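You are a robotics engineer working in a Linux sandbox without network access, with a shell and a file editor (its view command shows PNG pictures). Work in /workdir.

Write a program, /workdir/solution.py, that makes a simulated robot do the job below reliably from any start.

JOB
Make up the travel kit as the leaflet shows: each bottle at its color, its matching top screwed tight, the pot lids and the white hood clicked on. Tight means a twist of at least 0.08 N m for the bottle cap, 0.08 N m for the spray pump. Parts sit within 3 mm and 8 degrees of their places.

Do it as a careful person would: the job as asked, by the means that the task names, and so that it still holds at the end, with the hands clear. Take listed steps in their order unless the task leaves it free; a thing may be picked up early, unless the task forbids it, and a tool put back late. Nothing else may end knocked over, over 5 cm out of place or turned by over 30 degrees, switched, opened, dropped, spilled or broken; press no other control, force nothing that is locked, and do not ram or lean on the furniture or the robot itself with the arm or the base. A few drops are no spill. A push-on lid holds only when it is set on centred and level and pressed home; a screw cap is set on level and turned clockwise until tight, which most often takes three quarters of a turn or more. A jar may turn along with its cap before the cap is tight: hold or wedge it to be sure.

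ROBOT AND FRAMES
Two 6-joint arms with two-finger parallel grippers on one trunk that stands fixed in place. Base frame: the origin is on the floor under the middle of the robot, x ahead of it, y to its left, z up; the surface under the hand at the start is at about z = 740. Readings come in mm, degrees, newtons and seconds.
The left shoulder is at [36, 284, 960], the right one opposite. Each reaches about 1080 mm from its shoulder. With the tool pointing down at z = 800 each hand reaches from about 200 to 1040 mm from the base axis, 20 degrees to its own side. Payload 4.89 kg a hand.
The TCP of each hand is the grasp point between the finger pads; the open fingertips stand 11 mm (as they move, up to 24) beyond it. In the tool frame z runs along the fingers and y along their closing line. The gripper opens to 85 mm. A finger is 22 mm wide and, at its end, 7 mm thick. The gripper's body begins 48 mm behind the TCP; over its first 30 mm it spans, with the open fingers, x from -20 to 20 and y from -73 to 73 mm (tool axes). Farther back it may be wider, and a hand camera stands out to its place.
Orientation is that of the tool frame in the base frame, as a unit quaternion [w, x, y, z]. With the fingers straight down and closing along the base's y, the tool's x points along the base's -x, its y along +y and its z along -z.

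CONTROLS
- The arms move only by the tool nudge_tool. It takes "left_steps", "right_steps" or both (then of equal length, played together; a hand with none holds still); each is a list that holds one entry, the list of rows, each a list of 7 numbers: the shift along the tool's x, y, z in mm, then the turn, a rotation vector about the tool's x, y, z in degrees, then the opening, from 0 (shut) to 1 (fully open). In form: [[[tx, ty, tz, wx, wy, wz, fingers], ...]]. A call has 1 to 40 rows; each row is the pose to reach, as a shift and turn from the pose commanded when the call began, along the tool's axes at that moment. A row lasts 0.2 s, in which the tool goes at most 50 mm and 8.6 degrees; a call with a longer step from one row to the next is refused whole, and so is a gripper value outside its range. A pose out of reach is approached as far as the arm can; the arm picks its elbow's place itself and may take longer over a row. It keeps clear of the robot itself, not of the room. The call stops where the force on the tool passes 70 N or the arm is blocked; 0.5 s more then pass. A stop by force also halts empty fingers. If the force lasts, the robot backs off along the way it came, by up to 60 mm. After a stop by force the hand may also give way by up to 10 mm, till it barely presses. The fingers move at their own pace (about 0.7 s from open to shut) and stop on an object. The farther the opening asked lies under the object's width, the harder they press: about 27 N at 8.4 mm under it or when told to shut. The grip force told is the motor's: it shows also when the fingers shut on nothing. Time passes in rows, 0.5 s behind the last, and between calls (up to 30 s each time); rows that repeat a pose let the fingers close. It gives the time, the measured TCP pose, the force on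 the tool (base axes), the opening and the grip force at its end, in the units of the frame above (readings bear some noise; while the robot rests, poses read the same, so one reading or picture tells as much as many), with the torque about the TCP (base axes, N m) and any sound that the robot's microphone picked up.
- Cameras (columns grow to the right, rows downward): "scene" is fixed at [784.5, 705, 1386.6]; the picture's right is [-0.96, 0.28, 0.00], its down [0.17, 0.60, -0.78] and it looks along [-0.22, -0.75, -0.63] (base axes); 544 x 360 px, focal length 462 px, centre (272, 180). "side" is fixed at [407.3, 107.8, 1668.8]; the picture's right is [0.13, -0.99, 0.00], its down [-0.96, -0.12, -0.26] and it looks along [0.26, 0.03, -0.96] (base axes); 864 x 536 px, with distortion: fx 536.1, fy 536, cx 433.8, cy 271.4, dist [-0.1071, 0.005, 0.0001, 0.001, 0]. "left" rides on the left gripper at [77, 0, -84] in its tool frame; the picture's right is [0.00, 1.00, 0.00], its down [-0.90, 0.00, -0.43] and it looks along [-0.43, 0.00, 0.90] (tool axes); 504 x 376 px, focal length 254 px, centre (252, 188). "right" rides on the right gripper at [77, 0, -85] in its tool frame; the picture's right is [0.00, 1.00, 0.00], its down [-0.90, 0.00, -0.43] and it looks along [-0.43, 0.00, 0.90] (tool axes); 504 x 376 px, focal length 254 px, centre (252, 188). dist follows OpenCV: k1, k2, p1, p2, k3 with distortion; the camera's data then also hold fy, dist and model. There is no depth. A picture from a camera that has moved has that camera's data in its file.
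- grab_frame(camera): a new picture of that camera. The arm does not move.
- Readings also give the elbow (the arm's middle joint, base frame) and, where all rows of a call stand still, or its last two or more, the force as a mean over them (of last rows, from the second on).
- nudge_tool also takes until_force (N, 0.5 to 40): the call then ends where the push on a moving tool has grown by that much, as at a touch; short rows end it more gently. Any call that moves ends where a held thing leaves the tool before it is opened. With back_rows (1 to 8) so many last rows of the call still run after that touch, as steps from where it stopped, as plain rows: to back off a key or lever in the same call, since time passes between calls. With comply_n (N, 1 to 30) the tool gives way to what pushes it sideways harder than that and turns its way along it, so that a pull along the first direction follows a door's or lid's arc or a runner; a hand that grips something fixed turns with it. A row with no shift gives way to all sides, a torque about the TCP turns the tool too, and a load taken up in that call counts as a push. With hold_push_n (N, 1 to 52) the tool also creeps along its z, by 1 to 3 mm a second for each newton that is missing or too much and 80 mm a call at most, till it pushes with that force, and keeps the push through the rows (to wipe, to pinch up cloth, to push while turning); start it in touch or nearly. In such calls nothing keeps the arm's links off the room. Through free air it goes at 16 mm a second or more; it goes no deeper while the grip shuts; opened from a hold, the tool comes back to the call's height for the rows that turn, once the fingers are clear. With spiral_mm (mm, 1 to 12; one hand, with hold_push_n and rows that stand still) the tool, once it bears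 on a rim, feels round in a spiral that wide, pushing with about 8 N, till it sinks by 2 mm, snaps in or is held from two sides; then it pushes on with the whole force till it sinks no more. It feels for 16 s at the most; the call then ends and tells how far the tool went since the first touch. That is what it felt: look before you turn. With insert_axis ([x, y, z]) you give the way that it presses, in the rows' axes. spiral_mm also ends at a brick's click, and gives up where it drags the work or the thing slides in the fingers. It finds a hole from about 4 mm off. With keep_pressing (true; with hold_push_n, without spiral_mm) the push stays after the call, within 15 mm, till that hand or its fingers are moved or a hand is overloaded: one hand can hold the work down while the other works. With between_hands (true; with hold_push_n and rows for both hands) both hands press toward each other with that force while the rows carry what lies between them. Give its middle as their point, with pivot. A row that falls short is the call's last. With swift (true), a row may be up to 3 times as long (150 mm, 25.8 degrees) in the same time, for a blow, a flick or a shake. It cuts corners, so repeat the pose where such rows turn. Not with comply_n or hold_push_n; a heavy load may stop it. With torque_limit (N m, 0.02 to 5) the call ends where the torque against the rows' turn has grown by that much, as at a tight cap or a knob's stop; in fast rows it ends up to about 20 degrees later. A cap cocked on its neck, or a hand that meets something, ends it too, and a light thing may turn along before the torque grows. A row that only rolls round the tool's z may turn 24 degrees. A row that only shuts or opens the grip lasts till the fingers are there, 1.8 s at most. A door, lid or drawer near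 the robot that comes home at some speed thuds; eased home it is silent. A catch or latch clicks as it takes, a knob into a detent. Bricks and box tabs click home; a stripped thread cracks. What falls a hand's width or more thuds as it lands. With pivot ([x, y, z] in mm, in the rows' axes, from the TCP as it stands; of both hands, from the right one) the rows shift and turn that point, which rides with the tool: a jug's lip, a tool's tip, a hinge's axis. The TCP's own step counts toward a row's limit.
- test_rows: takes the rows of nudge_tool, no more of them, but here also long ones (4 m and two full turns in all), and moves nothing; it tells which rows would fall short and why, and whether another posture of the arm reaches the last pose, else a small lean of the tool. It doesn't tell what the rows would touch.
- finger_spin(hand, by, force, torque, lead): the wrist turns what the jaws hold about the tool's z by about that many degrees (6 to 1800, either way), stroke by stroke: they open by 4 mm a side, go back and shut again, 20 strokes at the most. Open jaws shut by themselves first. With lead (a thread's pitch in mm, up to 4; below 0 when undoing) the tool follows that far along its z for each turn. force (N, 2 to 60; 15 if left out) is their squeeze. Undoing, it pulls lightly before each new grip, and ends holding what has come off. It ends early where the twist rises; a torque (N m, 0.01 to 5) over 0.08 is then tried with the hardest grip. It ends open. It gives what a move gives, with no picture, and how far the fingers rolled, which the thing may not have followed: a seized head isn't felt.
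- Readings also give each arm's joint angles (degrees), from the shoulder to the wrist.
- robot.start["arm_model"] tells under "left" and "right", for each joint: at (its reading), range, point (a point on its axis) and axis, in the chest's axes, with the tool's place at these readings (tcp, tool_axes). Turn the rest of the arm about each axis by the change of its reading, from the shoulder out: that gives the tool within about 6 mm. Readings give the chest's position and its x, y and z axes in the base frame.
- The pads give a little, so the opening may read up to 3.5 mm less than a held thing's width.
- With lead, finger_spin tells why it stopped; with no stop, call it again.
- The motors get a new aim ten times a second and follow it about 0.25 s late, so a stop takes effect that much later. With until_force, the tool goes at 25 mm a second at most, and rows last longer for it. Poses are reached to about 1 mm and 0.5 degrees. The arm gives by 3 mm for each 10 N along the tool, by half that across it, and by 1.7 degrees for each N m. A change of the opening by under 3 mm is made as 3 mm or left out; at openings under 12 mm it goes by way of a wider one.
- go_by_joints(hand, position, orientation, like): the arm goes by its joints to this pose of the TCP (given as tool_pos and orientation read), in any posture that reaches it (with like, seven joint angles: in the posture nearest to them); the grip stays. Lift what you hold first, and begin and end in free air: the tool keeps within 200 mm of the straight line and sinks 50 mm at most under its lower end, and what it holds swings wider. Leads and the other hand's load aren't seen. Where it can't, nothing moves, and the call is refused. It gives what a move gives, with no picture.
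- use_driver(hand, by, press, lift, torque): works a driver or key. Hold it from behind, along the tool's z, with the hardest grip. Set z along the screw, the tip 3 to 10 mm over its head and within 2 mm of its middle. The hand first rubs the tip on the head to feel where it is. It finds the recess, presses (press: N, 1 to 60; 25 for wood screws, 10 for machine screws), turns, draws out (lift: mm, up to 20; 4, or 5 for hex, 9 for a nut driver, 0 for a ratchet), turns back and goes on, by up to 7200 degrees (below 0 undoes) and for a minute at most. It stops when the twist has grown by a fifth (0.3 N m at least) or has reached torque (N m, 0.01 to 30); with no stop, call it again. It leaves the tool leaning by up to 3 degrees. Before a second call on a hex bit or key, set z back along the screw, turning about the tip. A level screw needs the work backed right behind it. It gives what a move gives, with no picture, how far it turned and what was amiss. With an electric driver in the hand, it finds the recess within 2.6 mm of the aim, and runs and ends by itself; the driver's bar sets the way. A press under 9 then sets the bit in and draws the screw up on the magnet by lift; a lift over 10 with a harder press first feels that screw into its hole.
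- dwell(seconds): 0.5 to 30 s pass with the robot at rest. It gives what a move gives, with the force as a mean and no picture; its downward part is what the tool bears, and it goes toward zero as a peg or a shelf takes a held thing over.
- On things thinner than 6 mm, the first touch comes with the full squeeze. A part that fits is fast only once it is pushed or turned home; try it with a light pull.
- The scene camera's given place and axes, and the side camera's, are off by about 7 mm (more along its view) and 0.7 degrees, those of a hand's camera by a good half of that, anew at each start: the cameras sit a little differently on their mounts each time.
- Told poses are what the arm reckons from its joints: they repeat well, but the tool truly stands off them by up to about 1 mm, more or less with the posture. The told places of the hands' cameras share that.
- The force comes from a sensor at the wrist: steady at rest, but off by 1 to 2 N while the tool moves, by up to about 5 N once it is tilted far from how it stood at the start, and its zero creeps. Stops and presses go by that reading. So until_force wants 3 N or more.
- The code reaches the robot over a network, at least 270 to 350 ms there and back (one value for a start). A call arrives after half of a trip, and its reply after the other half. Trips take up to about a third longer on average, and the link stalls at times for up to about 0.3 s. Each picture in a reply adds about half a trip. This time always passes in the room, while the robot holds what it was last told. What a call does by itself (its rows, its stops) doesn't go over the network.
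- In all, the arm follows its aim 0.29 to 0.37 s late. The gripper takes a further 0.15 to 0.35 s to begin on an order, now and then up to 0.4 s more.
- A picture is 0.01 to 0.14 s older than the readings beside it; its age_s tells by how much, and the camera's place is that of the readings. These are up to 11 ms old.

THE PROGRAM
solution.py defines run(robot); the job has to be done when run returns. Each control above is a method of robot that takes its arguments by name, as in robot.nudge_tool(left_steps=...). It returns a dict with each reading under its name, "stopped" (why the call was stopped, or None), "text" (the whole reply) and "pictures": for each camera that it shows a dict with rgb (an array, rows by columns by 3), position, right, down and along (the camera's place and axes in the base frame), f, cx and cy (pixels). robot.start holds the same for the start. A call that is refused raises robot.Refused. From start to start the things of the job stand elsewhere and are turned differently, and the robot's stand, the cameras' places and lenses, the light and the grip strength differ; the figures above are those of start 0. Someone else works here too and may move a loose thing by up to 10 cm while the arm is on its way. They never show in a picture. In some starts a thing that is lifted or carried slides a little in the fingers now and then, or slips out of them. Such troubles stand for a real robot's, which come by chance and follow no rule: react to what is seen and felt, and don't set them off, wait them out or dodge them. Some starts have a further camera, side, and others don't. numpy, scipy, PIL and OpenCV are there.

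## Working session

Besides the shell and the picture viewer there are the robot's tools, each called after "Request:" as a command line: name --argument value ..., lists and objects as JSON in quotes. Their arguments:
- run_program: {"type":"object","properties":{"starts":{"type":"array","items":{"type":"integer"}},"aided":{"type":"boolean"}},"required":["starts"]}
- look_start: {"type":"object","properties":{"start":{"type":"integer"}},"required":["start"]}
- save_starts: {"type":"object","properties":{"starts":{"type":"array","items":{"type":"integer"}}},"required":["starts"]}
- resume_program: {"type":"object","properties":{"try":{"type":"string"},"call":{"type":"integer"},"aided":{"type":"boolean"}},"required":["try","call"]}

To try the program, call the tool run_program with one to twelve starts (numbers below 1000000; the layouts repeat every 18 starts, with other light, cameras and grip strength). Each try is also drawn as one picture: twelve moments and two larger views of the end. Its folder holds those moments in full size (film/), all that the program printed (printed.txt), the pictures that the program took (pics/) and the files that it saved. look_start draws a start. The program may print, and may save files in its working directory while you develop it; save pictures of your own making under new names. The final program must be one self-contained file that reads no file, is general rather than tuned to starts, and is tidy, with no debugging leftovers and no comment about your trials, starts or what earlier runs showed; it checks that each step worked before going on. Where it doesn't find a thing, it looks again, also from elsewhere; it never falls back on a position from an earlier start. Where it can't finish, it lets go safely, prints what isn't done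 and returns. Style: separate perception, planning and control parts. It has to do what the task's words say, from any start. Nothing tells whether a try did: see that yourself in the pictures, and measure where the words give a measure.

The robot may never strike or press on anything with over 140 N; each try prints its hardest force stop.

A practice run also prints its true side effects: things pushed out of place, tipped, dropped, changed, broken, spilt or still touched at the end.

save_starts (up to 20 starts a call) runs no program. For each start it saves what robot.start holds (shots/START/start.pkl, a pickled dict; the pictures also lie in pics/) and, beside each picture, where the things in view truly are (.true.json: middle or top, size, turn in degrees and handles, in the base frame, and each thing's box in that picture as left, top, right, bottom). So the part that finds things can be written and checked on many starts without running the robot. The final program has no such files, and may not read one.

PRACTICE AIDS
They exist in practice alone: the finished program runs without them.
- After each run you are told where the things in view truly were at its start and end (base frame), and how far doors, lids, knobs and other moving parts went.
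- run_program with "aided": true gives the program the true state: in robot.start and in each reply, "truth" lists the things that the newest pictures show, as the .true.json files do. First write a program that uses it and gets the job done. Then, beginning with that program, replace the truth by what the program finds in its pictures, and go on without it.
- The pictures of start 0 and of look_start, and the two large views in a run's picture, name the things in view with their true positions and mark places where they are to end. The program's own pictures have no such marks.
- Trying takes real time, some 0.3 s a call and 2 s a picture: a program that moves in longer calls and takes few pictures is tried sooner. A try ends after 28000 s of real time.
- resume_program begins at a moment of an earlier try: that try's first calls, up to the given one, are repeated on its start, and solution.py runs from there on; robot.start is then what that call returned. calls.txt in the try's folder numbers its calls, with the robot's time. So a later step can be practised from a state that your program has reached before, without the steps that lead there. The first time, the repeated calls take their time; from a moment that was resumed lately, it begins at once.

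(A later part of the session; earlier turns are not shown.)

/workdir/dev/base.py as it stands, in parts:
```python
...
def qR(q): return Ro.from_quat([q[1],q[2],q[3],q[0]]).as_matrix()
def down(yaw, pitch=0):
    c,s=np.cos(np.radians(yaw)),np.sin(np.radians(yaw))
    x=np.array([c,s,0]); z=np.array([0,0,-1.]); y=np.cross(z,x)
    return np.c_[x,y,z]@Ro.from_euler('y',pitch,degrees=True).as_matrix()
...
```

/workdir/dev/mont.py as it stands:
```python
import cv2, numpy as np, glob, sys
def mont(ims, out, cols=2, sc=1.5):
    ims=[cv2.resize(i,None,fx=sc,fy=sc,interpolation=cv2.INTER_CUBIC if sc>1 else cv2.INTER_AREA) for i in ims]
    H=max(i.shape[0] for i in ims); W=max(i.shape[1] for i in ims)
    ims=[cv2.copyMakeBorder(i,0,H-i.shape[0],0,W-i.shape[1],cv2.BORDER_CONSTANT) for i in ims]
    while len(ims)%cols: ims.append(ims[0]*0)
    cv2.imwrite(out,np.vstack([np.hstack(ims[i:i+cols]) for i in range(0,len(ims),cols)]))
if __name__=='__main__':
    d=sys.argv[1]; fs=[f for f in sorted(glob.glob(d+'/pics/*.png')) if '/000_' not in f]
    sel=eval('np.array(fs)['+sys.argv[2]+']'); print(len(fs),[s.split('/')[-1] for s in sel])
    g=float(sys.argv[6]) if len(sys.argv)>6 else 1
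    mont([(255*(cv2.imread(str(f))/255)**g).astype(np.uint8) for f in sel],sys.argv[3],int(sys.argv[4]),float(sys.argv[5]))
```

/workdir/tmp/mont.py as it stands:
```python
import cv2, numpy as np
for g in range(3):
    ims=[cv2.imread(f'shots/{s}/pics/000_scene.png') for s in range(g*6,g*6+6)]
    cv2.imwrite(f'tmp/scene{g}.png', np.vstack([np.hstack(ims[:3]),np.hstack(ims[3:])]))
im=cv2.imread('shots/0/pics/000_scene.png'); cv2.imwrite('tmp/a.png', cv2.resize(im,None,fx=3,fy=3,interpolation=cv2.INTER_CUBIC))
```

View /workdir/tmp/a.png

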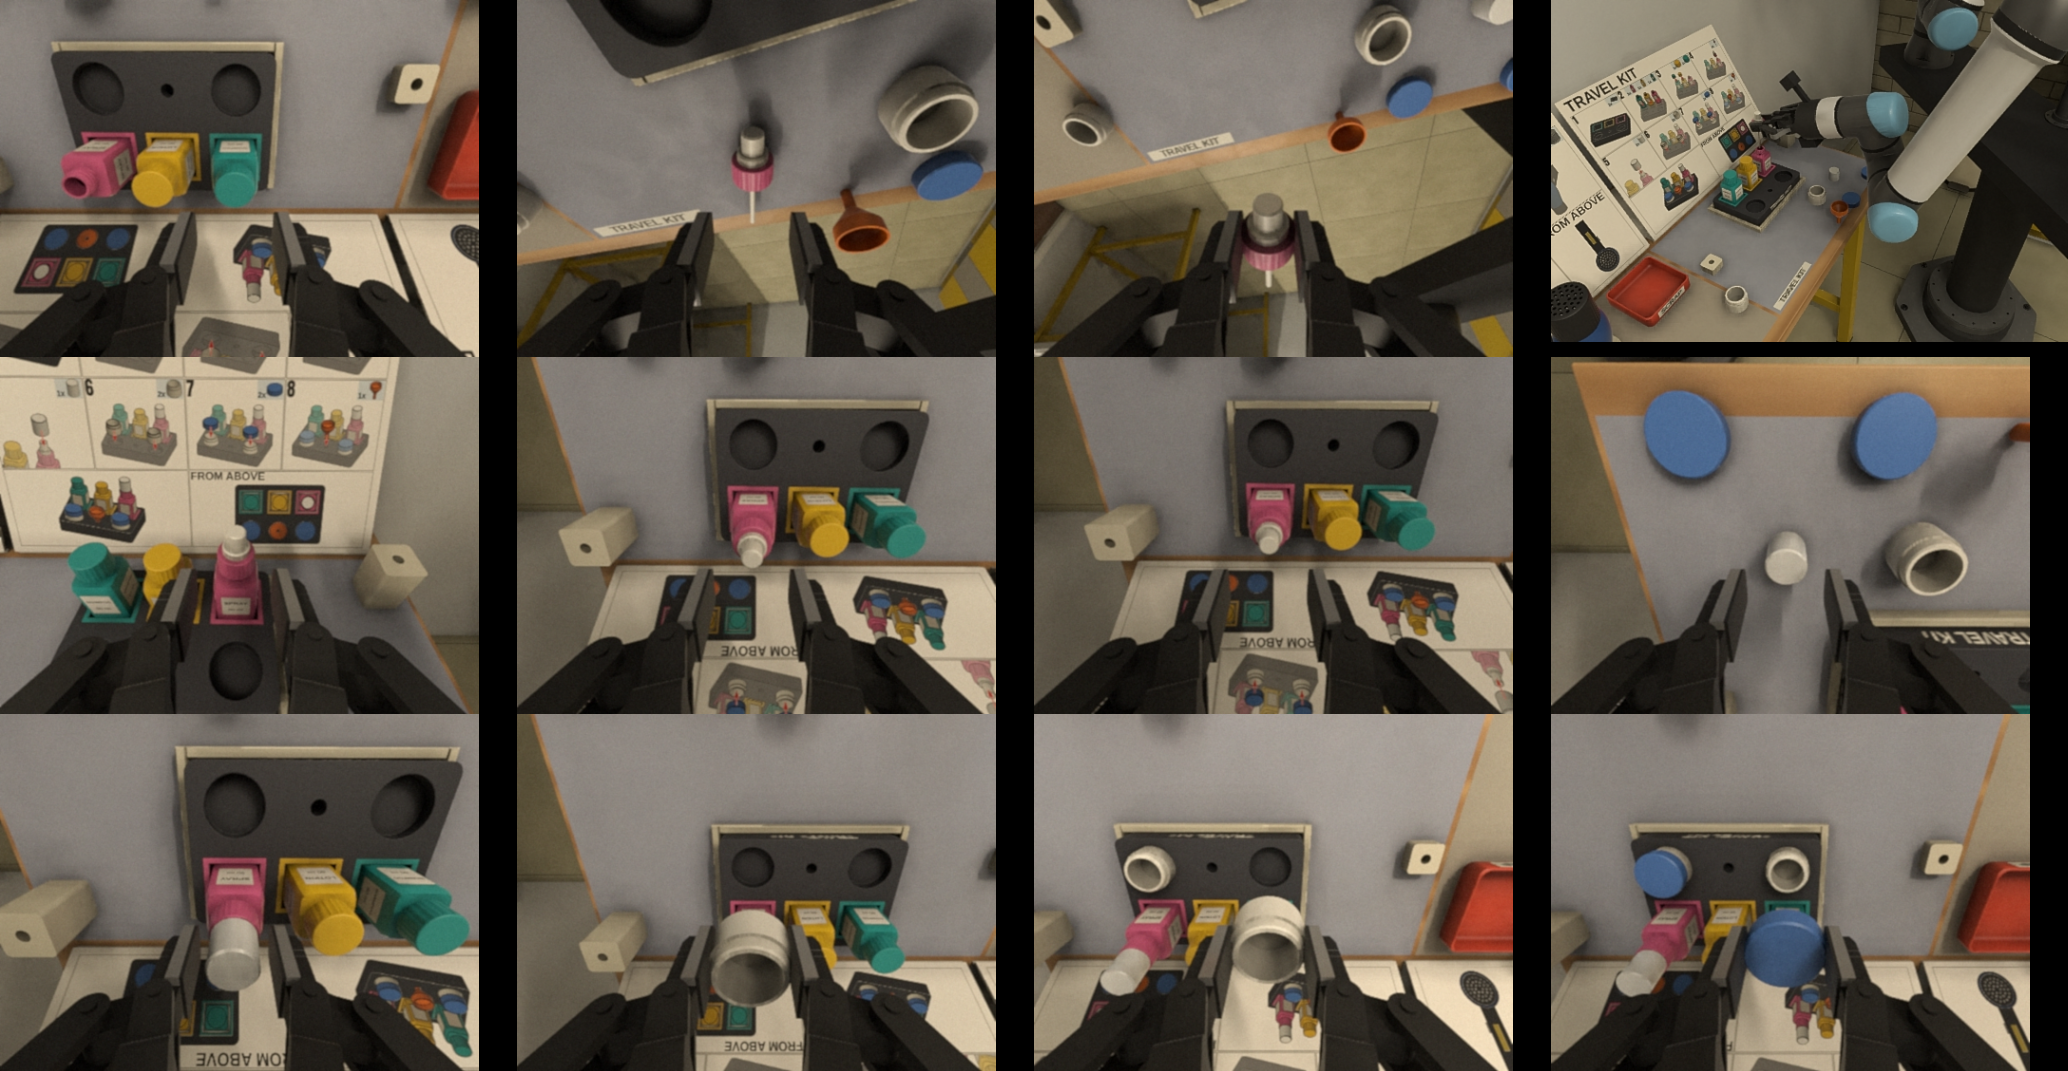

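View /workdir/tmp/b.png

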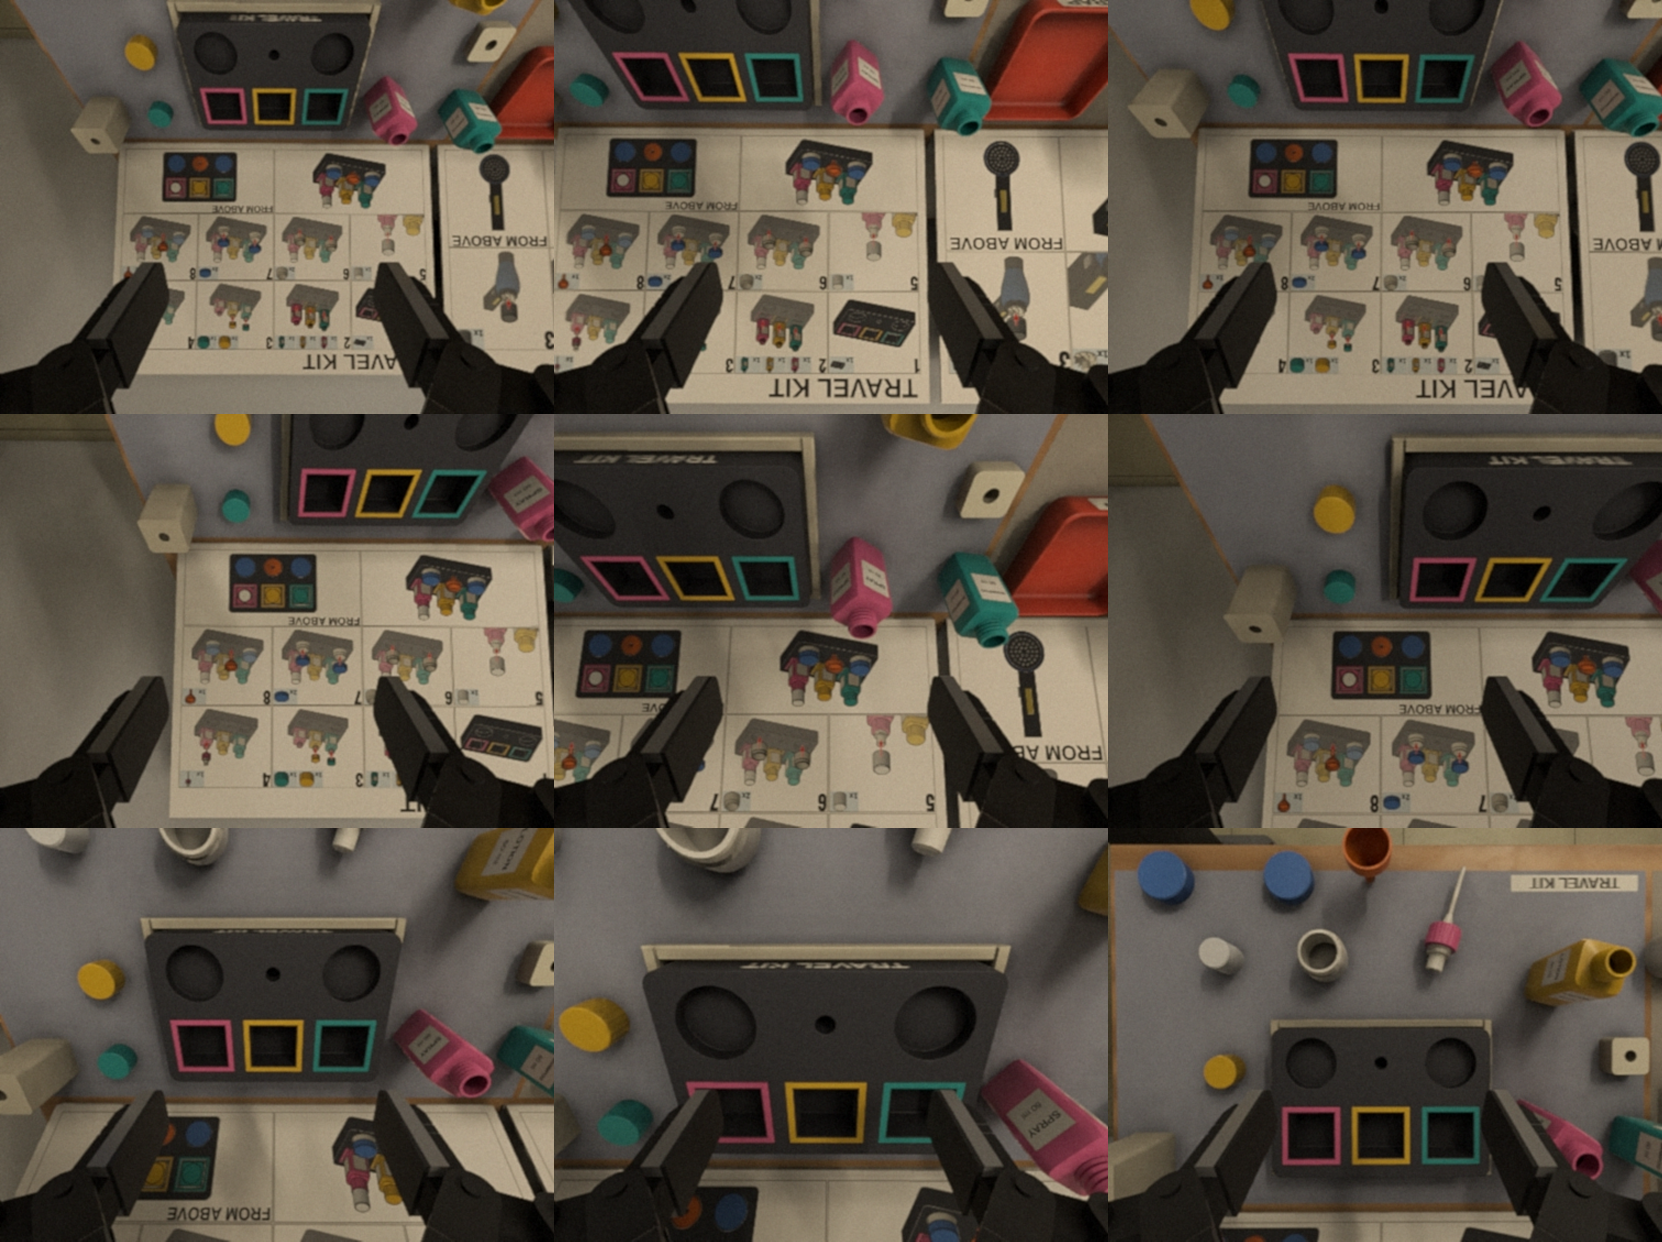

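```bash
cd /workdir; python3 - <<'E'
import pickle, numpy as np
s=pickle.load(open('shots/0/start.pkl','rb'))
print(s.keys())
m=s['arm_model']
for h in ('left','right'):
    print(h, type(m[h]), m[h].keys() if isinstance(m[h],dict) else '')
print(m['right'])
print({k:(v if k!='rgb' else v.shape) for k,v in s['pictures']['side'].items()})
print({k:(v if k!='rgb' else v.shape) for k,v in s['pictures']['left'].items()})
for i in range(18):
    s=pickle.load(open(f'shots/{i}/start.pkl','rb'))
    print(i,list(s['pictures']),s['left_tool_pos'],s['right_tool_pos'],s['chest position'],s['left_orientation'])
E
cat > dev/e7.py <<'E'
def run(robot):
    o=robot.start; rng=np.random.default_rng(0)
    robot.nudge_tool(right_steps=[[[0,-25*k,0,0,0,0,1] for k in range(1,11)]])
    def go(p,R,step=35,hold=0,**kw):
        nonlocal o
        p0=np.array(o['left_tool_pos']); R0=qR(o['left_orientation'])
        d=R0.T@(p-p0); w=Ro.from_matrix(R0.T@R).as_rotvec(degrees=True)
        n=int(max(1,np.ceil(np.linalg.norm(d)/step),np.ceil(np.linalg.norm(w)/8)))
        rows=[[float(x) for x in list(d*(i+1)/n)+list(w*(i+1)/n)+[.5]] for i in range(n)]
        o=robot.nudge_tool(left_steps=[rows+[rows[-1]]*hold],**kw)
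        return (np.array(o['left_tool_pos'])-p).round(1).tolist(), Ro.from_matrix(qR(o['left_orientation'])@R.T).as_rotvec(degrees=True).round(1).tolist()
    for k in range(6):
        p=np.array([620,50,900.])+rng.uniform(-1,1,3)*[100,100,10]; R=down(rng.uniform(100,250))
        print('far',go(p,R),'again',go(p,R),go(p,R))
        print('   down',go(p-z*20,R,step=4,until_force=5),go(p-z*30,R,step=2,until_force=5),go(p-z*40,R,step=2,hold=3),o['left_wrist_force'])
    print(o['text'])
E
cat dev/base.py dev/e7.py > solution.py
```

```text
dict_keys(['stopped', 'text', 'time', 'left_tool_pos', 'left_orientation', 'left_wrist_force', 'left_torque', 'left_finger_gap', 'left_gripper_force', 'left_joint angles', 'left_elbow', 'right_tool_pos', 'right_orientation', 'right_wrist_force', 'right_torque', 'right_finger_gap', 'right_gripper_force', 'right_joint angles', 'right_elbow', 'chest position', 'chest axes', 'pictures', 'arm_model'])
left <class 'dict'> dict_keys(['at', 'range', 'point', 'axis', 'slides', 'tcp', 'tool_axes'])
right <class 'dict'> dict_keys(['at', 'range', 'point', 'axis', 'slides', 'tcp', 'tool_axes'])
{'at': [13.85, 11.51, 0.0, 90.68, 102.21, 90.01, 13.85], 'range': [[-170.0, 170.0], [-95.0, 112.0], [0.0, 0.0], [2.0, 164.0], [-66.0, 273.0], [-170.0, 170.0], [-175.0, 175.0]], 'point': [[60.0, -420.0, 0.0], [27.0, -286.0, 0.0], [27.0, -286.0, 0.0], [140.7, -392.9, 416.4], [512.7, -301.2, 333.7], [482.3, -177.9, 333.7], [579.4, -154.0, 233.7]], 'axis': [[0.0, 0.0, 1.0], [-0.2393, 0.9709, 0.0], [0.0, 0.0, 0.0], [-0.2393, 0.9709, 0.0], [0.2393, -0.9709, 0.0], [-0.9709, -0.2393, -0.0003], [0.0003, 0.0, -1.0]], 'slides': [False, False, False, False, False, False, False], 'tcp': [579.5, -154.0, 91.6], 'tool_axes': [[-1.0, 0.0001, -0.0003], [0.0001, 1.0, 0.0], [0.0003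, 0.0, -1.0]]}
{'position': array([ 407.3,  107.8, 1668.8]), 'right': array([ 0.1255, -0.9921,  0.    ]), 'down': array([-0.957 , -0.121 , -0.2635]), 'along': array([ 0.2614,  0.0331, -0.9647]), 'f': 536.1, 'cx': 433.8, 'cy': 271.4, 'fy': 536.0, 'dist': array([-1.071e-01,  5.000e-03,  1.000e-04,  1.000e-03,  0.000e+00]), 'model': 'radial', 'age_s': 0.092, 'rgb': (536, 864, 3)}
{'position': array([ 446. ,  200.9, 1156.4]), 'right': array([-1.e-04,  1.e+00, -5.e-04]), 'down': array([9.023e-01, 3.000e-04, 4.312e-01]), 'along': array([ 4.312e-01, -4.000e-04, -9.023e-01]), 'f': 254.2, 'cx': 252.0, 'cy': 188.0, 'age_s': 0.03, 'rgb': (376, 504, 3)}
0 ['scene', 'right', 'left', 'side'] [523.0, 201.3, 1072.7] [579.4, -153.9, 1051.5] [-0.1, 0.1, 959.8] [0.0, 0.0, 1.0, 0.0]
1 ['scene', 'right', 'left', 'side'] [678.2, 306.2, 1035.8] [604.6, -283.4, 1048.9] [-0.1, 0.0, 959.9] [0.0, 0.0, 1.0, 0.0]
2 ['scene', 'right', 'left', 'side'] [602.5, 397.6, 1030.6] [539.3, -155.7, 1035.0] [-0.3, -0.0, 960.0] [0.0, 0.0, 1.0, 0.001]
3 ['scene', 'right', 'left', 'side'] [585.7, 146.1, 1089.5] [654.2, -358.3, 1059.0] [0.1, 0.0, 960.0] [0.0, 0.001, 1.0, 0.0]
4 ['scene', 'right', 'left', 'side'] [507.3, 238.1, 1084.7] [534.1, -172.6, 1051.5] [-0.0, -0.1, 960.1] [0.0, -0.001, 1.0, 0.0]
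5 ['scene', 'right', 'left', 'side'] [540.5, 315.2, 998.3] [631.2, -195.7, 1067.0] [-0.1, -0.1, 960.0] [0.0, 0.0, 1.0, 0.0]
6 ['scene', 'right', 'left', 'side'] [609.9, 340.3, 997.6] [645.7, -275.4, 986.8] [0.1, -0.1, 960.1] [-0.001, -0.001, 1.0, -0.001]
7 ['scene', 'right', 'left', 'side'] [579.0, 192.0, 1065.3] [687.0, -395.0, 1029.6] [-0.1, 0.0, 959.9] [0.0, 0.0, 1.0, 0.0]
8 ['scene', 'right', 'left', 'side'] [602.7, 272.8, 1015.3] [558.4, -218.1, 1001.0] [-0.0, 0.0, 960.2] [0.0, 0.0, 1.0, 0.0]
9 ['scene', 'right', 'left', 'side'] [708.3, 343.6, 1022.6] [628.5, -180.2, 1044.2] [-0.0, -0.1, 960.0] [0.0, 0.0, 1.0, 0.0]
10 ['scene', 'right', 'left', 'side'] [628.2, 232.6, 1048.0] [617.0, -277.1, 1031.8] [-0.1, -0.0, 960.1] [0.0, 0.0, 1.0, 0.0]
11 ['scene', 'right', 'left', 'side'] [667.3, 244.3, 995.9] [615.3, -439.0, 1040.0] [-0.0, 0.1, 959.8] [-0.001, 0.001, 1.0, 0.0]
12 ['scene', 'right', 'left', 'side'] [551.0, 102.0, 996.4] [555.4, -337.6, 1078.8] [0.2, -0.2, 960.1] [0.0, 0.0, 1.0, 0.0]
13 ['scene', 'right', 'left', 'side'] [681.3, 366.8, 985.9] [589.4, -212.6, 1022.0] [0.0, -0.0, 959.9] [0.0, 0.0, 1.0, 0.0]
14 ['scene', 'right', 'left', 'side'] [649.7, 333.9, 1013.9] [526.6, -192.9, 1047.0] [0.1, -0.0, 960.1] [0.0, 0.0, 1.0, 0.0]
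15 ['scene', 'right', 'left', 'side'] [537.0, 162.2, 1062.0] [634.8, -306.8, 1007.4] [0.2, -0.0, 960.0] [0.001, 0.0, 1.0, 0.0]
16 ['scene', 'right', 'left', 'side'] [601.3, 207.4, 995.6] [509.3, -233.3, 1016.2] [-0.1, 0.4, 960.1] [0.0, 0.0, 1.0, 0.001]
17 ['scene', 'right', 'left', 'side'] [648.8, 180.3, 1071.6] [578.6, -367.0, 1066.7] [0.1, 0.0, 959.9] [0.001, 0.0, 1.0, 0.0]
```

Request:
run_program --starts '[0]' --aided true

```text
start 0: the program ran to its end; ended at 72 s after 37 calls; force stops 0; side effects: none; picture: runs/009_start0/film.png
truly, at the start (base frame, mm): square shampoo bottle middle [862.0, 121.0, 779.0], turned 35.0 degrees; square lotion bottle middle [717.0, 163.0, 779.0], turned -59.0 degrees; square spray bottle middle [789.0, 64.0, 779.0], turned -79.0 degrees; little pot middle [773.0, 253.0, 753.0], turned -65.0 degrees; little pot middle [567.0, 43.0, 753.0], turned -25.0 degrees; little funnel middle [544.0, 120.0, 762.0], turned -131.0 degrees; bottle cap middle [622.0, -139.0, 748.0], turned -104.0 degrees; bottle cap middle [575.0, -83.0, 748.0], turned -58.0 degrees; spray pump middle [619.0, 137.0, 753.0], turned -151.0 degrees; pump hood middle [508.0, -16.0, 752.0], turned -100.0 degrees; pot lid middle [499.0, 70.0, 746.0], turned 73.0 degrees; pot lid middle [425.0, -3.0, 746.0], turned 73.0 degrees; travel kit leaflet middle [823.0, -145.0, 873.0], turned -135.0 degrees; kit caddy middle [684.0, -6.0, 754.0], turned -135.0 degrees
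truly, at the end (base frame, mm): square shampoo bottle middle [862.0, 121.0, 779.0], turned 35.0 degrees; square lotion bottle middle [717.0, 163.0, 779.0], turned -59.0 degrees; square spray bottle middle [789.0, 64.0, 779.0], turned -79.0 degrees; little pot middle [773.0, 253.0, 753.0], turned -65.0 degrees; little pot middle [567.0, 43.0, 753.0], turned -25.0 degrees; little funnel middle [544.0, 120.0, 762.0], turned -131.0 degrees; bottle cap middle [622.0, -139.0, 748.0], turned -104.0 degrees; bottle cap middle [575.0, -83.0, 748.0], turned -58.0 degrees; spray pump middle [619.0, 137.0, 753.0], turned -151.0 degrees; pump hood middle [508.0, -16.0, 752.0], turned -100.0 degrees; pot lid middle [499.0, 70.0, 746.0], turned 73.0 degrees; pot lid middle [425.0, -3.0, 746.0], turned 73.0 degrees; kit caddy middle [684.0, -6.0, 754.0], turned -135.0 degrees; travel kit leaflet middle [823.0, -145.0, 873.0], turned -135.0 degrees
far ([-0.2, 0.1, -0.3], [0.3, 0.2, 0.1]) again ([0.8, 0.1, 0.8], [-0.5, -0.2, -0.3]) ([-0.5, -0.4, -0.4], [0.1, 0.2, 0.2])
   down ([0.1, 0.5, -0.7], [0.0, -0.3, 0.2]) ([-0.1, -0.7, 0.4], [0.1, 0.2, -0.3]) ([0.2, 0.2, 0.2], [-0.4, -0.1, 0.3]) [0.2, 0.2, 0.1]
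far ([0.9, -0.2, 1.1], [0.1, 0.0, -0.2]) again ([-0.3, 0.1, -0.3], [0.1, 0.0, 0.1]) ([-0.3, 0.1, -0.3], [0.1, 0.0, 0.1])
   down ([0.4, -0.4, -0.0], [0.1, 0.0, 0.1]) ([-0.2, -0.3, -0.4], [0.1, 0.1, -0.4]) ([-0.4, -0.3, -0.0], [-0.4, -0.1, 0.1]) [0.7, 0.0, -0.3]
far ([-0.2, 0.2, 0.8], [0.1, -0.1, -0.0]) again ([-0.1, -0.3, -0.5], [0.0, 0.0, 0.1]) ([-0.1, -0.3, -0.4], [0.0, 0.0, 0.1])
   down ([0.6, 1.0, 0.3], [0.0, 0.0, -0.3]) ([0.5, -0.1, 0.5], [0.0, 0.0, 0.1]) ([0.1, -0.0, -0.6], [0.0, 0.0, 0.1]) [0.2, -0.5, 0.3]
far ([-1.4, -0.4, -0.2], [0.2, 0.1, -0.5]) again ([-0.5, -0.4, -0.2], [0.1, -0.1, 0.1]) ([0.0, 0.6, 0.9], [0.1, -0.1, 0.1])
   down ([0.3, -0.0, -0.8], [-0.3, 0.2, 0.1]) ([0.7, -0.3, 0.2], [0.1, -0.1, 0.1]) ([-0.3, -0.0, 0.2], [0.1, -0.1, 0.1]) [0.3, -0.9, 0.2]
far ([-0.1, 0.1, -0.7], [-0.3, 0.0, -0.1]) again ([-0.0, -0.1, 0.5], [0.3, -0.0, -0.2]) ([-0.0, -0.1, 0.5], [-0.2, -0.1, 0.3])
   down ([0.2, -0.2, -0.3], [-0.2, 0.0, -0.2]) ([0.2, 0.0, -0.4], [0.3, -0.0, -0.2]) ([0.1, 0.0, 0.1], [-0.2, 0.1, 0.3]) [0.3, -0.4, 0.0]
far ([-0.4, 0.4, -0.0], [0.2, -0.4, 0.2]) again ([-0.3, 0.1, -0.1], [-0.2, 0.3, -0.1]) ([0.6, -0.1, -0.1], [0.3, 0.2, 0.1])
   down ([-0.4, 0.1, -0.3], [-0.3, -0.1, -0.1]) ([-0.4, 0.0, 0.3], [0.2, -0.3, -0.1]) ([0.5, -0.5, -0.0], [-0.1, 0.3, -0.1]) [0.1, -0.3, 0.7]
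time: 72.3
left_tool_pos: [526.2, -25.6, 863.4]
left_orientation: [-0.003, -0.148, 0.989, 0.0]
left_wrist_force: [0.1, -0.3, 0.7]
left_mean force: [0.14, -0.34, 0.53]
left_torque: [0.04, 0.0, 0.02]
left_finger_gap: 42.3
left_gripper_force: 0.0
left_joint angles: [31.6, 29.6, 0.0, 95.3, 124.6, 89.7, 48.6]
left_elbow: [235.0, 304.0, 1329.9]
right_tool_pos: [579.4, -404.1, 1051.8]
right_orientation: [0.0, 0.0, 1.0, 0.0]
right_wrist_force: [-0.2, 0.7, -0.7]
right_mean force: [-0.08, 0.68, -0.86]
right_torque: [-0.1, -0.04, 0.0]
right_finger_gap: 85.0
right_gripper_force: 0.1
right_joint angles: [-13.2, 2.8, 0.0, 100.6, 103.4, 90.0, -13.2]
right_elbow: [82.0, -418.1, 1384.0]
left joints allow a turn about the tool's z of: [220.0, -120.0]
chest position: [-0.1, 0.1, 959.8]
chest axes: [[1.0, 0.0, 0.0], [0.0, 1.0, 0.0], [0.0, 0.0, 1.0]]
```

```bash
mkdir -p /workdir/src && cd /workdir && cat > src/a_geometry.py <<'E'
"""Make up the travel kit as its leaflet shows.

The program finds the caddy, calibrates both hand cameras on it and finds the loose parts by
fitting their shapes to its pictures. It then takes the leaflet's steps in order. Every attempt
begins with a look, so a part that was moved or has slipped is found again and taken as it lies.

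Sections: geometry, models, perception, planning, control, the job.
Lengths are in mm, angles in degrees; a pose is a 4 x 4 matrix in the base frame.
"""
import itertools
from dataclasses import dataclass, field
from functools import cached_property, lru_cache

import cv2
import numpy as np
from scipy.spatial.transform import Rotation

# ======================================================================================
# Geometry
# ======================================================================================

X, Y, Z = np.eye(3)


def make_pose(rotation=np.eye(3), position=(0, 0, 0)):
    pose = np.eye(4)
    pose[:3, :3] = rotation
    pose[:3, 3] = position
    return pose


def shift(offset):
    return make_pose(position=offset)


def turn(axis, angle=1.0):
    return make_pose(Rotation.from_rotvec(np.multiply(axis, angle), degrees=True).as_matrix())


def inverse(pose):
    return np.linalg.inv(pose)


def transform(pose, points):
    """Points taken through a pose, or through each of a stack of poses."""
    if np.ndim(points) == 1:
        return pose[..., :3, :3] @ points + pose[..., :3, 3]
    return points @ np.swapaxes(pose[..., :3, :3], -1, -2) + pose[..., None, :3, 3]


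def raised(pose, height):
    return shift(Z * height) @ pose


def turned_about(pose, point, rotation_vector):
    return shift(point) @ turn(rotation_vector) @ shift(-point) @ pose


def rotation_vector(pose):
    return Rotation.from_matrix(pose[..., :3, :3]).as_rotvec(degrees=True)


def length(vectors):
    return np.linalg.norm(vectors, axis=-1)


def unit(vectors):
    return vectors / np.maximum(length(vectors), 1e-9)[..., None]


def azimuth(vectors):
    return np.degrees(np.arctan2(vectors[..., 1], vectors[..., 0]))


def angle_between(a, b):
    return np.degrees(np.arccos(np.clip(np.sum(unit(a) * unit(b), axis=-1), -1, 1)))


def wrapped(angle):
    return (angle + 180) % 360 - 180


def swing(a, b):
    """The rotation vector of the least turn that takes direction a to direction b."""
    return unit(np.cross(a, b)) * angle_between(a, b)


def pointing_down(yaw, pitch=0.0):
    """A tool pose with the fingers down and the camera toward yaw, pitched about the tool's y."""
    return turn(Z, yaw) @ turn(X, 180) @ turn(Y, pitch)


def lean_and_yaw(tool):
    """Split a tool's orientation into a lean away from straight down and a yaw."""
    lean = swing(-Z, tool[:3, 2])
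    return lean, azimuth((turn(-lean) @ tool)[:3, 0])


def along_outline(corners, spacing, closed=True):
    """Evenly spaced points on a polyline, their directions and the sides they lie on."""
    corners = np.asarray(corners, float)
    if closed:
        corners = np.vstack([corners, corners[:1]])
    sides = np.diff(corners, axis=0)
    ends = np.cumsum(length(sides))
    count = max(1, round(ends[-1] / spacing))
    run = (np.arange(count) + 0.5) * ends[-1] / count
    side = np.minimum(np.searchsorted(ends, run), len(sides) - 1)
    directions = unit(sides[side])
    return corners[side + 1] - directions * (ends[side] - run)[:, None], directions, side

E
cat > src/b_models.py <<'E'

# ======================================================================================
# Models: the kit
# ======================================================================================

QUARTERS = np.radians(np.concatenate([np.linspace(a, a + 90, 12) for a in (0, 90, 180, 270)]))
QUADRANTS = np.repeat([(1, 1), (-1, 1), (-1, -1), (1, -1)], 12, axis=0)


def section(height, half_x, corner=None, half_y=None):
    """A rounded rectangle at a height; with only a half width given, a circle."""
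    return height, half_x, half_y or half_x, half_x if corner is None else corner


def section_outline(height, half_x, half_y, corner):
    flat = QUADRANTS * (half_x - corner, half_y - corner)
    flat = flat + corner * np.c_[np.cos(QUARTERS), np.sin(QUARTERS)]
    return np.c_[flat, np.full(len(flat), height)]


def mark(outline, placement=np.eye(4), facing=Z, weight=1.0):
    """A closed line drawn on a face: a mouth, a rim or a label."""
    return transform(placement, section_outline(*outline)), placement[:3, :3] @ facing, weight


class Shape:
    """A solid lofted through sections stacked along its own z, with lines marked on its faces.

    colours names the colour of each band between two sections; bare is the radius of the open
    mouth at the foot and at the top, where no colour is expected.
    """

    SPACING = 2.5

    def __init__(self, sections, colours, marks=(), bare=(0, 0), patches=None):
        self.sections = np.array(sections, float)
        self.height = self.sections[-1, 0]
        self.middle = Z * self.height / 2
        self.is_round = bool(np.all(self.sections[:, 1] == self.sections[:, 3]))
        self.colours = [colours] * (len(sections) - 1) if isinstance(colours, str) else colours
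        self.rings = np.array([section_outline(*s) for s in self.sections])
        self.corners = self.rings.reshape(-1, 3)
        self.radius = length(self.corners - self.middle).max()
        self.marks, self.bare, self.patches = marks, bare, patches

    @cached_property
    def facet_normals(self):
        """Normals by band and facet, with the foot as the first band and the top as the last."""
        between = (QUARTERS + np.r_[QUARTERS[1:], 2 * np.pi]) / 2
        outward = np.c_[np.cos(between), np.sin(between)]
        extent = np.sum(self.rings[..., :2] * outward, axis=-1)
        rise = np.diff(self.sections[:, 0])[:, None, None]
        bands = unit(np.concatenate([outward * rise, -np.diff(extent, axis=0)[..., None]], -1))
        level = np.tile(Z, (1, len(between), 1))
        return np.concatenate([-level, bands, level])

    @cached_property
    def edges(self):
        """Points that may show as an edge: place, direction, both faces' normals, weight.

        The weight holds where both faces are seen; on the outline every point counts in full.
        """
        normals, groups = self.facet_normals, []
        colours = [self.colours[0], *self.colours, self.colours[-1]]
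        for i, ring in enumerate(self.rings):
            points, directions, side = along_outline(ring, self.SPACING)
            below, above = normals[i][side], normals[i + 1][side]
            weight = 0.4 * (angle_between(below, above) > 40) + 0.6 * (colours[i] != colours[i + 1])
            groups.append((points, directions, below, above, weight))
        for i, (low, high) in enumerate(zip(self.rings, self.rings[1:])):
            count = round((high[0, 2] - low[0, 2]) / self.SPACING)
            for part in (np.arange(count) + 0.5) / max(count, 1):
                groups.append((low + part * (high - low), unit(high - low), normals[i + 1],
                               np.roll(normals[i + 1], 1, axis=0), np.zeros(len(low))))
        for outline, facing, weight in self.marks:
            points, directions, _ = along_outline(outline, self.SPACING)
            facing = np.tile(facing, (len(points), 1))
            groups.append((points, directions, facing, facing, np.full(len(points), weight)))
        return [np.concatenate(column) for column in zip(*groups)]

    def skin(self, spacing):
        """Points all over the surface, with their normals and colours."""
        rings = [self.rings[0] * (0, 0, 1), *self.rings, self.rings[-1] * (0, 0, 1)]
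        colours = [self.colours[0], *self.colours, self.colours[-1]]
        groups = []
        for low, high, normals, colour in zip(rings, rings[1:], self.facet_normals, colours):
            count = max(1, round(length(high - low).max() / spacing))
            for part in (np.arange(count) + 0.5) / count:
                points, _, side = along_outline(low + part * (high - low), spacing)
                groups.append((points, normals[side], np.full(len(points), colour)))
        return [np.concatenate(column) for column in zip(*groups)]

    @cached_property
    def dense_skin(self):
        return np.vstack([self.skin(1.0)[0], self.corners])

    @cached_property
    def paint(self):
        """The surface points whose colour tells this shape apart."""
        if self.patches is not None:
            return self.patches
        points, normals, colours = self.skin(self.radius / 7)
        keep = ~((normals[:, 2] < -0.99) & (length(points[:, :2]) < self.bare[0]))
        keep &= ~((normals[:, 2] > 0.99) & (length(points[:, :2]) < self.bare[1]))
        for outline, facing, _ in self.marks:
            if abs(facing[2]) < 0.5:
                keep &= ~np.all((points > outline.min(0) - 1) & (points < outline.max(0) + 1), 1)
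        return points[keep], normals[keep], colours[keep]

    def contains(self, points, margin=0.0):
        """Which points, given in the shape's own frame, lie deeper inside than margin."""
        heights = self.sections[:, 0] + 1e-6 * np.arange(len(self.sections))
        half_x, half_y, corner = (np.interp(points[..., 2], heights, column)
                                  for column in self.sections[:, 1:].T)
        dx = np.abs(points[..., 0]) - half_x + corner
        dy = np.abs(points[..., 1]) - half_y + corner
        outside = (np.hypot(np.maximum(dx, 0), np.maximum(dy, 0))
                   + np.minimum(np.maximum(dx, dy), 0) - corner)
        return ((outside < -margin) & (points[..., 2] > margin)
                & (points[..., 2] < self.height - margin))


def bottle_shape(colour):
    labels = [mark(section(17, 13, 0.1, 12), turn(Z, yaw) @ shift(Z * 33.5) @ turn(Y, 90))
              for yaw in (0, 90, 180, 270)]
    return Shape([section(0, 17, 3), section(59, 17, 3), section(64, 10), section(78, 10)],
                 colour, labels + [mark(section(78, 7.5))], bare=(0, 8))


def cap_shape(colour):
    return Shape([section(0, 13.1), section(16.6, 13.1)], colour, bare=(11, 0))


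def stand_shape(half_width, height):
    return Shape([section(0, half_width, 2), section(height, half_width, 2)], "white",
                 [mark(section(height, 4.6))], bare=(0, 6))


# The caddy's frame lies on the table under its middle; y points to the leaflet behind it.
CADDY_TOP = 28.0
BOTTLE_POCKETS = {"teal": (-54, 26, 6), "yellow": (0, 26, 6), "pink": (54, 26, 6)}
POT_POCKETS = ((-54, -30, 18), (54, -30, 18))
FUNNEL_HOLE = (0, -30, 13)


def caddy_shape():
    marks, patches = [], []
    for colour, (x, y, _) in BOTTLE_POCKETS.items():
        place = shift((x, y, CADDY_TOP))
        marks += [mark(section(0, half, 0.1), place) for half in (17.75, 22.75)]
        rim = along_outline(mark(section(0, 20.25, 0.1), place)[0], 8)[0]
        patches += [(point, Z, colour) for point in rim]
    for x, y, _ in POT_POCKETS:
        marks.append(mark(section(0, 19.5), shift((x, y, CADDY_TOP)), weight=0.3))
    marks.append(mark(section(0, 4.5), shift((*FUNNEL_HOLE[:2], CADDY_TOP)), weight=0.6))
    patches += [(np.array([x, y, CADDY_TOP]), Z, "dark")
                for x in range(-75, 76, 25) for y in (-48, -28, -8)]
    return Shape([section(0, 85, 6, 58), section(CADDY_TOP, 85, 6, 58)], "dark", marks,
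                 patches=[np.array(column) for column in zip(*patches)])


CADDY = caddy_shape()
PUMP_STAND = stand_shape(16, 56)
FUNNEL_STAND = stand_shape(15, 14)
TRAY = Shape([section(0, 50, 12), section(26, 50, 12)], "orange")


@dataclass(frozen=True, eq=False)
class Kind:
    """A kind of part: its shape, how it may lie, and where the pads take it."""
    name: str
    shape: Shape
    tilts: tuple
    width: float
    grip_height: float
    grip_depths: tuple


BOTTLES = {colour: Kind(f"{colour} bottle", bottle_shape(colour), (0, 90), 34, 50, (8, 3, 14))
           for colour in BOTTLE_POCKETS}
CAPS = {colour: Kind(f"{colour} cap", cap_shape(colour), (0, 90, 180), 26.2, 8.3, (5.5, 3))
        for colour in ("teal", "yellow")}
PUMP = Kind("spray pump", Shape(
    [section(h, r) for h, r in ((0, 2), (39, 2), (39, 4), (52, 4), (52, 13), (68, 13), (68, 10),
                                (75, 10), (75, 7), (88, 7))],
    ["white"] * 3 + ["pink"] * 3 + ["white"] * 3), (90,), 26, 60, (5, 3))
HOOD = Kind("hood", Shape([section(0, 12), section(24, 12)], "white", bare=(10, 0)),
            (0, 90, 180), 24.1, 13, (7, 3))
POT = Kind("pot", Shape(
    [section(0, 18.55), section(18.5, 18.55), section(18.5, 17.25), section(26.6, 17.25)],
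    "white", [mark(section(26.6, 14.5))], bare=(0, 15)), (0, 90, 180), 37.1, 14, (1.5, 7))
LID = Kind("pot lid", Shape([section(0, 19.75), section(12, 19.75)], "blue", bare=(18, 0)),
           (0, 90, 180), 39.5, 6, (4, 2.5))
FUNNEL = Kind("funnel", Shape(
    [section(0, 4), section(15, 4), section(33, 17.3), section(44, 17.3)], "orange",
    [mark(section(44, 16), weight=0.5)]), (0, 68, 180), 34.6, 38.5, (5, 2.5))


@dataclass(eq=False)
class Body:
    """A thing in the room, at the pose where it was last seen."""
    shape: Shape
    pose: np.ndarray
    kind: Kind = None

    @property
    def centre(self):
        return transform(self.pose, self.shape.middle)

    @property
    def tilt(self):
        return angle_between(self.pose[:3, 2], Z)

    @property
    def heights(self):
        heights = transform(self.pose, self.shape.corners)[:, 2]
        return heights.min(), heights.max()


# ======================================================================================
# Models: the robot
# ======================================================================================

FULL_GAP = 85.0
CAMERA_ON_TOOL = make_pose(np.array([[0, -0.902, -0.431], [1, 0, 0], [0, -0.431, 0.902]]),
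                           (77, 0, -84.5))


def fingertip(gap):
    """How far the fingertips stand beyond the TCP at an opening."""
    return np.sqrt(57.5 ** 2 - (gap / 2 - 5.5) ** 2) - 33


def finger_prisms(gap):
    """The convex pieces of the finger on the tool's +y side: (y, z) outline, half width in x."""
    y, z = gap / 2, fingertip(gap)
    crank = 56 + 0.2 * gap
    return [([(y, z), (y + 7.5, z), (y + 7.5, z - 38), (y, z - 38)], 11),
            ([(y + 7, z - 4), (y + 14, z - 9), (y + 15, z - 38), (y + 2, z - 50)], 11),
            ([(y + 2, z - 37), (y + 16, z - 34), (y + 34, z - 45), (y + 34, z - 56),
              (y + 2, z - 52)], 14),
            ([(y + 1, z - 42), (y + 8, z - 37), (y + 15, z - 44), (20, -80), (5, -70)], 19.5),
            ([(y + 20, z - 50), (y + 34, z - 48), (crank + 3, -72), (crank, -92), (35, -92)], 14)]


@lru_cache(maxsize=None)
def gripper_points(gap):
    """Points on the gripper and its camera, in the tool frame."""
    groups = []
    for index, (outline, half) in enumerate(finger_prisms(gap)):
        spacing = 5 if index < 2 else 9
        flat = np.vstack([outline, along_outline(outline, spacing + 2)[0]])
        for x in np.linspace(-half, half, int(2 * half / spacing) + 1):
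            groups += [np.c_[np.full(len(flat), x), flat * (side, 1)] for side in (1, -1)]
    blocks = [((-20, 20), (-38, 38), (-75, -48)), ((-30, 30), (-42, 42), (-100, -75)),
              ((-58, 42), (-42, 42), (-185, -100)), ((-58, -33), (-19, 19), (-100, -82)),
              ((42, 108), (-24, 24), (-125, -78))]
    for block in blocks:
        axes = [np.linspace(a, b, int((b - a) / 14) + 2) for a, b in block]
        grid = np.array(list(itertools.product(*axes)))
        on_side = np.isin(grid[:, 0], block[0]) | np.isin(grid[:, 1], block[1])
        groups.append(grid[on_side | (grid[:, 2] == block[2][1])])
    return np.vstack(groups)


class ArmModel:
    """Closed-form kinematics of one arm in its working posture, elbow up."""

    UPPER_ARM, FOREARM, SIDEWAYS, WRIST_LINK, HAND = 425.0, 392.0, 134.0, 100.0, 242.0
    LIMITS = np.array([(-150, 150), (-80, 105), (14, 150), (-20, 215), (25, 155), (-168, 168)])
    BALL = unit(np.array([p for p in itertools.product((-1, 0, 1), (-1, 0, 1), (-1, 0)) if any(p)]))

    def __init__(self, side, start):
        self.mirror = np.array([1, -1 if side == "left" else 1, 1])
        self.base = np.add(start["chest position"], start["arm_model"][side]["point"][0])

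    def solve(self, tools):
        """For a stack of tool poses: the joint angles, and the places of elbow and wrist joints."""
        x, z = tools[:, :3, 0] * self.mirror, tools[:, :3, 2] * self.mirror
        wrist = (tools[:, :3, 3] - self.base) * self.mirror - self.HAND * z
        with np.errstate(invalid="ignore"):
            pan = np.radians(azimuth(wrist)) - np.arcsin(self.SIDEWAYS / length(wrist[:, :2]))
            out = np.c_[np.cos(pan), np.sin(pan), 0 * pan]
            across = np.cross(Z, out)
            link = unit(np.cross(z, across))
            knuckle = wrist - self.WRIST_LINK * link
            forearm_end = knuckle - self.SIDEWAYS * across
            span = length(forearm_end)
            a, b = self.UPPER_ARM, self.FOREARM
            bend = np.arccos((span ** 2 - a ** 2 - b ** 2) / (2 * a * b))
        lift = (np.arctan2(np.sum(forearm_end * out, 1), forearm_end[:, 2])
                - np.arctan2(b * np.sin(bend), a + b * np.cos(bend)))
        pitch = lift + bend + np.pi / 2 - np.arctan2(np.sum(link * out, 1), link[:, 2])
        roll = np.arctan2(np.sum(np.cross(x, link) * z, 1), -np.sum(link * x, 1))
        angles = np.degrees(np.c_[pan, lift, bend, pitch, np.arccos(np.sum(z * across, 1)), roll])
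        elbow = a * (out * np.sin(lift)[:, None] + Z * np.cos(lift)[:, None])
        joints = np.stack([elbow, forearm_end, knuckle, wrist], axis=1)
        return angles, joints * self.mirror + self.base

    def slack(self, tools):
        """How far the joints stay from their limits at each pose; below 0 it is out of reach."""
        angles = self.solve(tools)[0]
        room = np.minimum(angles - self.LIMITS[:, 0], self.LIMITS[:, 1] - angles).min(axis=1)
        return np.nan_to_num(room, nan=-90)

    def link_points(self, tools):
        """Points on the underside of the forearm and the wrist."""
        elbow, forearm_end, knuckle, wrist = np.nan_to_num(self.solve(tools)[1]).swapaxes(0, 1)
        centres = [wrist, knuckle, forearm_end, (wrist + knuckle) / 2]
        centres += [forearm_end + part * (elbow - forearm_end) for part in (0.2, 0.4)]
        return np.concatenate([centre[:, None] + 62 * self.BALL for centre in centres], axis=1)

E
cat > /tmp/t1.py <<'E'
import pickle,sys
sys.path.insert(0,'dev')
exec(open('src/a_geometry.py').read()+open('src/b_models.py').read())
from mont import mont
s=pickle.load(open('shots/0/start.pkl','rb'))
def rd(o,h):
    w,x,y,z=o[h+'_orientation']; return make_pose(Rotation.from_quat([x,y,z,w]).as_matrix(),o[h+'_tool_pos'])
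for h in ('left','right'):
    m=ArmModel(h,s); a,j=m.solve(rd(s,h)[None]); print(a.round(1),s[h+'_joint angles'],j[0].round(0).tolist())
o={'left_tool_pos': [526.2, -25.6, 863.4],'left_orientation': [-0.003, -0.148, 0.989, 0.0]}
print(ArmModel('left',s).solve(rd(o,'left')[None])[0].round(1),[31.6, 29.6, 0.0, 95.3, 124.6, 89.7, 48.6])
print(len(gripper_points(40)), [ (k.name,len(k.shape.edges[0]),len(k.shape.paint[0])) for k in (BOTTLES['teal'],CAPS['teal'],PUMP,HOOD,POT,LID,FUNNEL)],len(CADDY.edges[0]))
# overlay of the finger model on hand pictures
P=[o['pictures']['left'] for o in pickle.load(open('runs/003_start0/pics.pkl','rb'))]
Q=[o['pictures']['left'] for o in pickle.load(open('runs/006_start0/pics.pkl','rb')) if 'left' in o['pictures']]
W=[o['pictures']['left'] for o in pickle.load(open('runs/004_start0/pics.pkl','rb')) if 'left' in o['pictures']]
g,m=pickle.load(open('tmp/cal0.pkl','rb'))
cam=CAMERA_ON_TOOL@shift(m[:3])@turn(m[3:6])
ims=[]
for c,gap in ((P[0],85),(Q[1],38.2),(Q[10],24.1),(W[0],0)):
    im=(255*(c['rgb'][...,::-1]/255)**.45).astype(np.uint8); im=cv2.resize(im,None,fx=2,fy=2)
    for ol,hw in finger_prisms(gap):
        for sd in (1,-1):
            p=np.array([(x,sd*y,z) for y,z in ol for x in (-hw,hw)]); d=transform(inverse(cam),p)
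            q=(d[:,:2]/np.maximum(d[:,2:],5)*254.2+[252,188])*2
            cv2.polylines(im,[cv2.convexHull(q.astype(np.int32))],True,(0,255,0),1)
    ims.append(im[330:])
mont(ims,'tmp/a.png',2,1)
E
python3 /tmp/t1.py
```

```text
[[ 10.1   1.2  99.1 100.3  90.   10.1]] [10.1, 1.1, 0.0, 99.2, 100.4, 90.0, 10.1] [[68.0, 419.0, 1385.0], [448.0, 351.0, 1315.0], [425.0, 219.0, 1315.0], [523.0, 201.0, 1315.0]]
[[ 13.8  11.5  90.7 102.2  90.   13.8]] [13.8, 11.5, 0.0, 90.7, 102.2, 90.0, 13.8] [[142.0, -400.0, 1376.0], [514.0, -308.0, 1294.0], [482.0, -178.0, 1294.0], [579.0, -154.0, 1294.0]]
[[ 31.6  29.6  95.2 124.5  89.8  48.7]] [31.6, 29.6, 0.0, 95.3, 124.6, 89.7, 48.6]
1406 [('teal bottle', 1869, 223), ('teal cap', 402, 404), ('spray pump', 1862, 117), ('hood', 540, 416), ('pot', 696, 454), ('pot lid', 340, 354), ('funnel', 962, 262)] 1477
```

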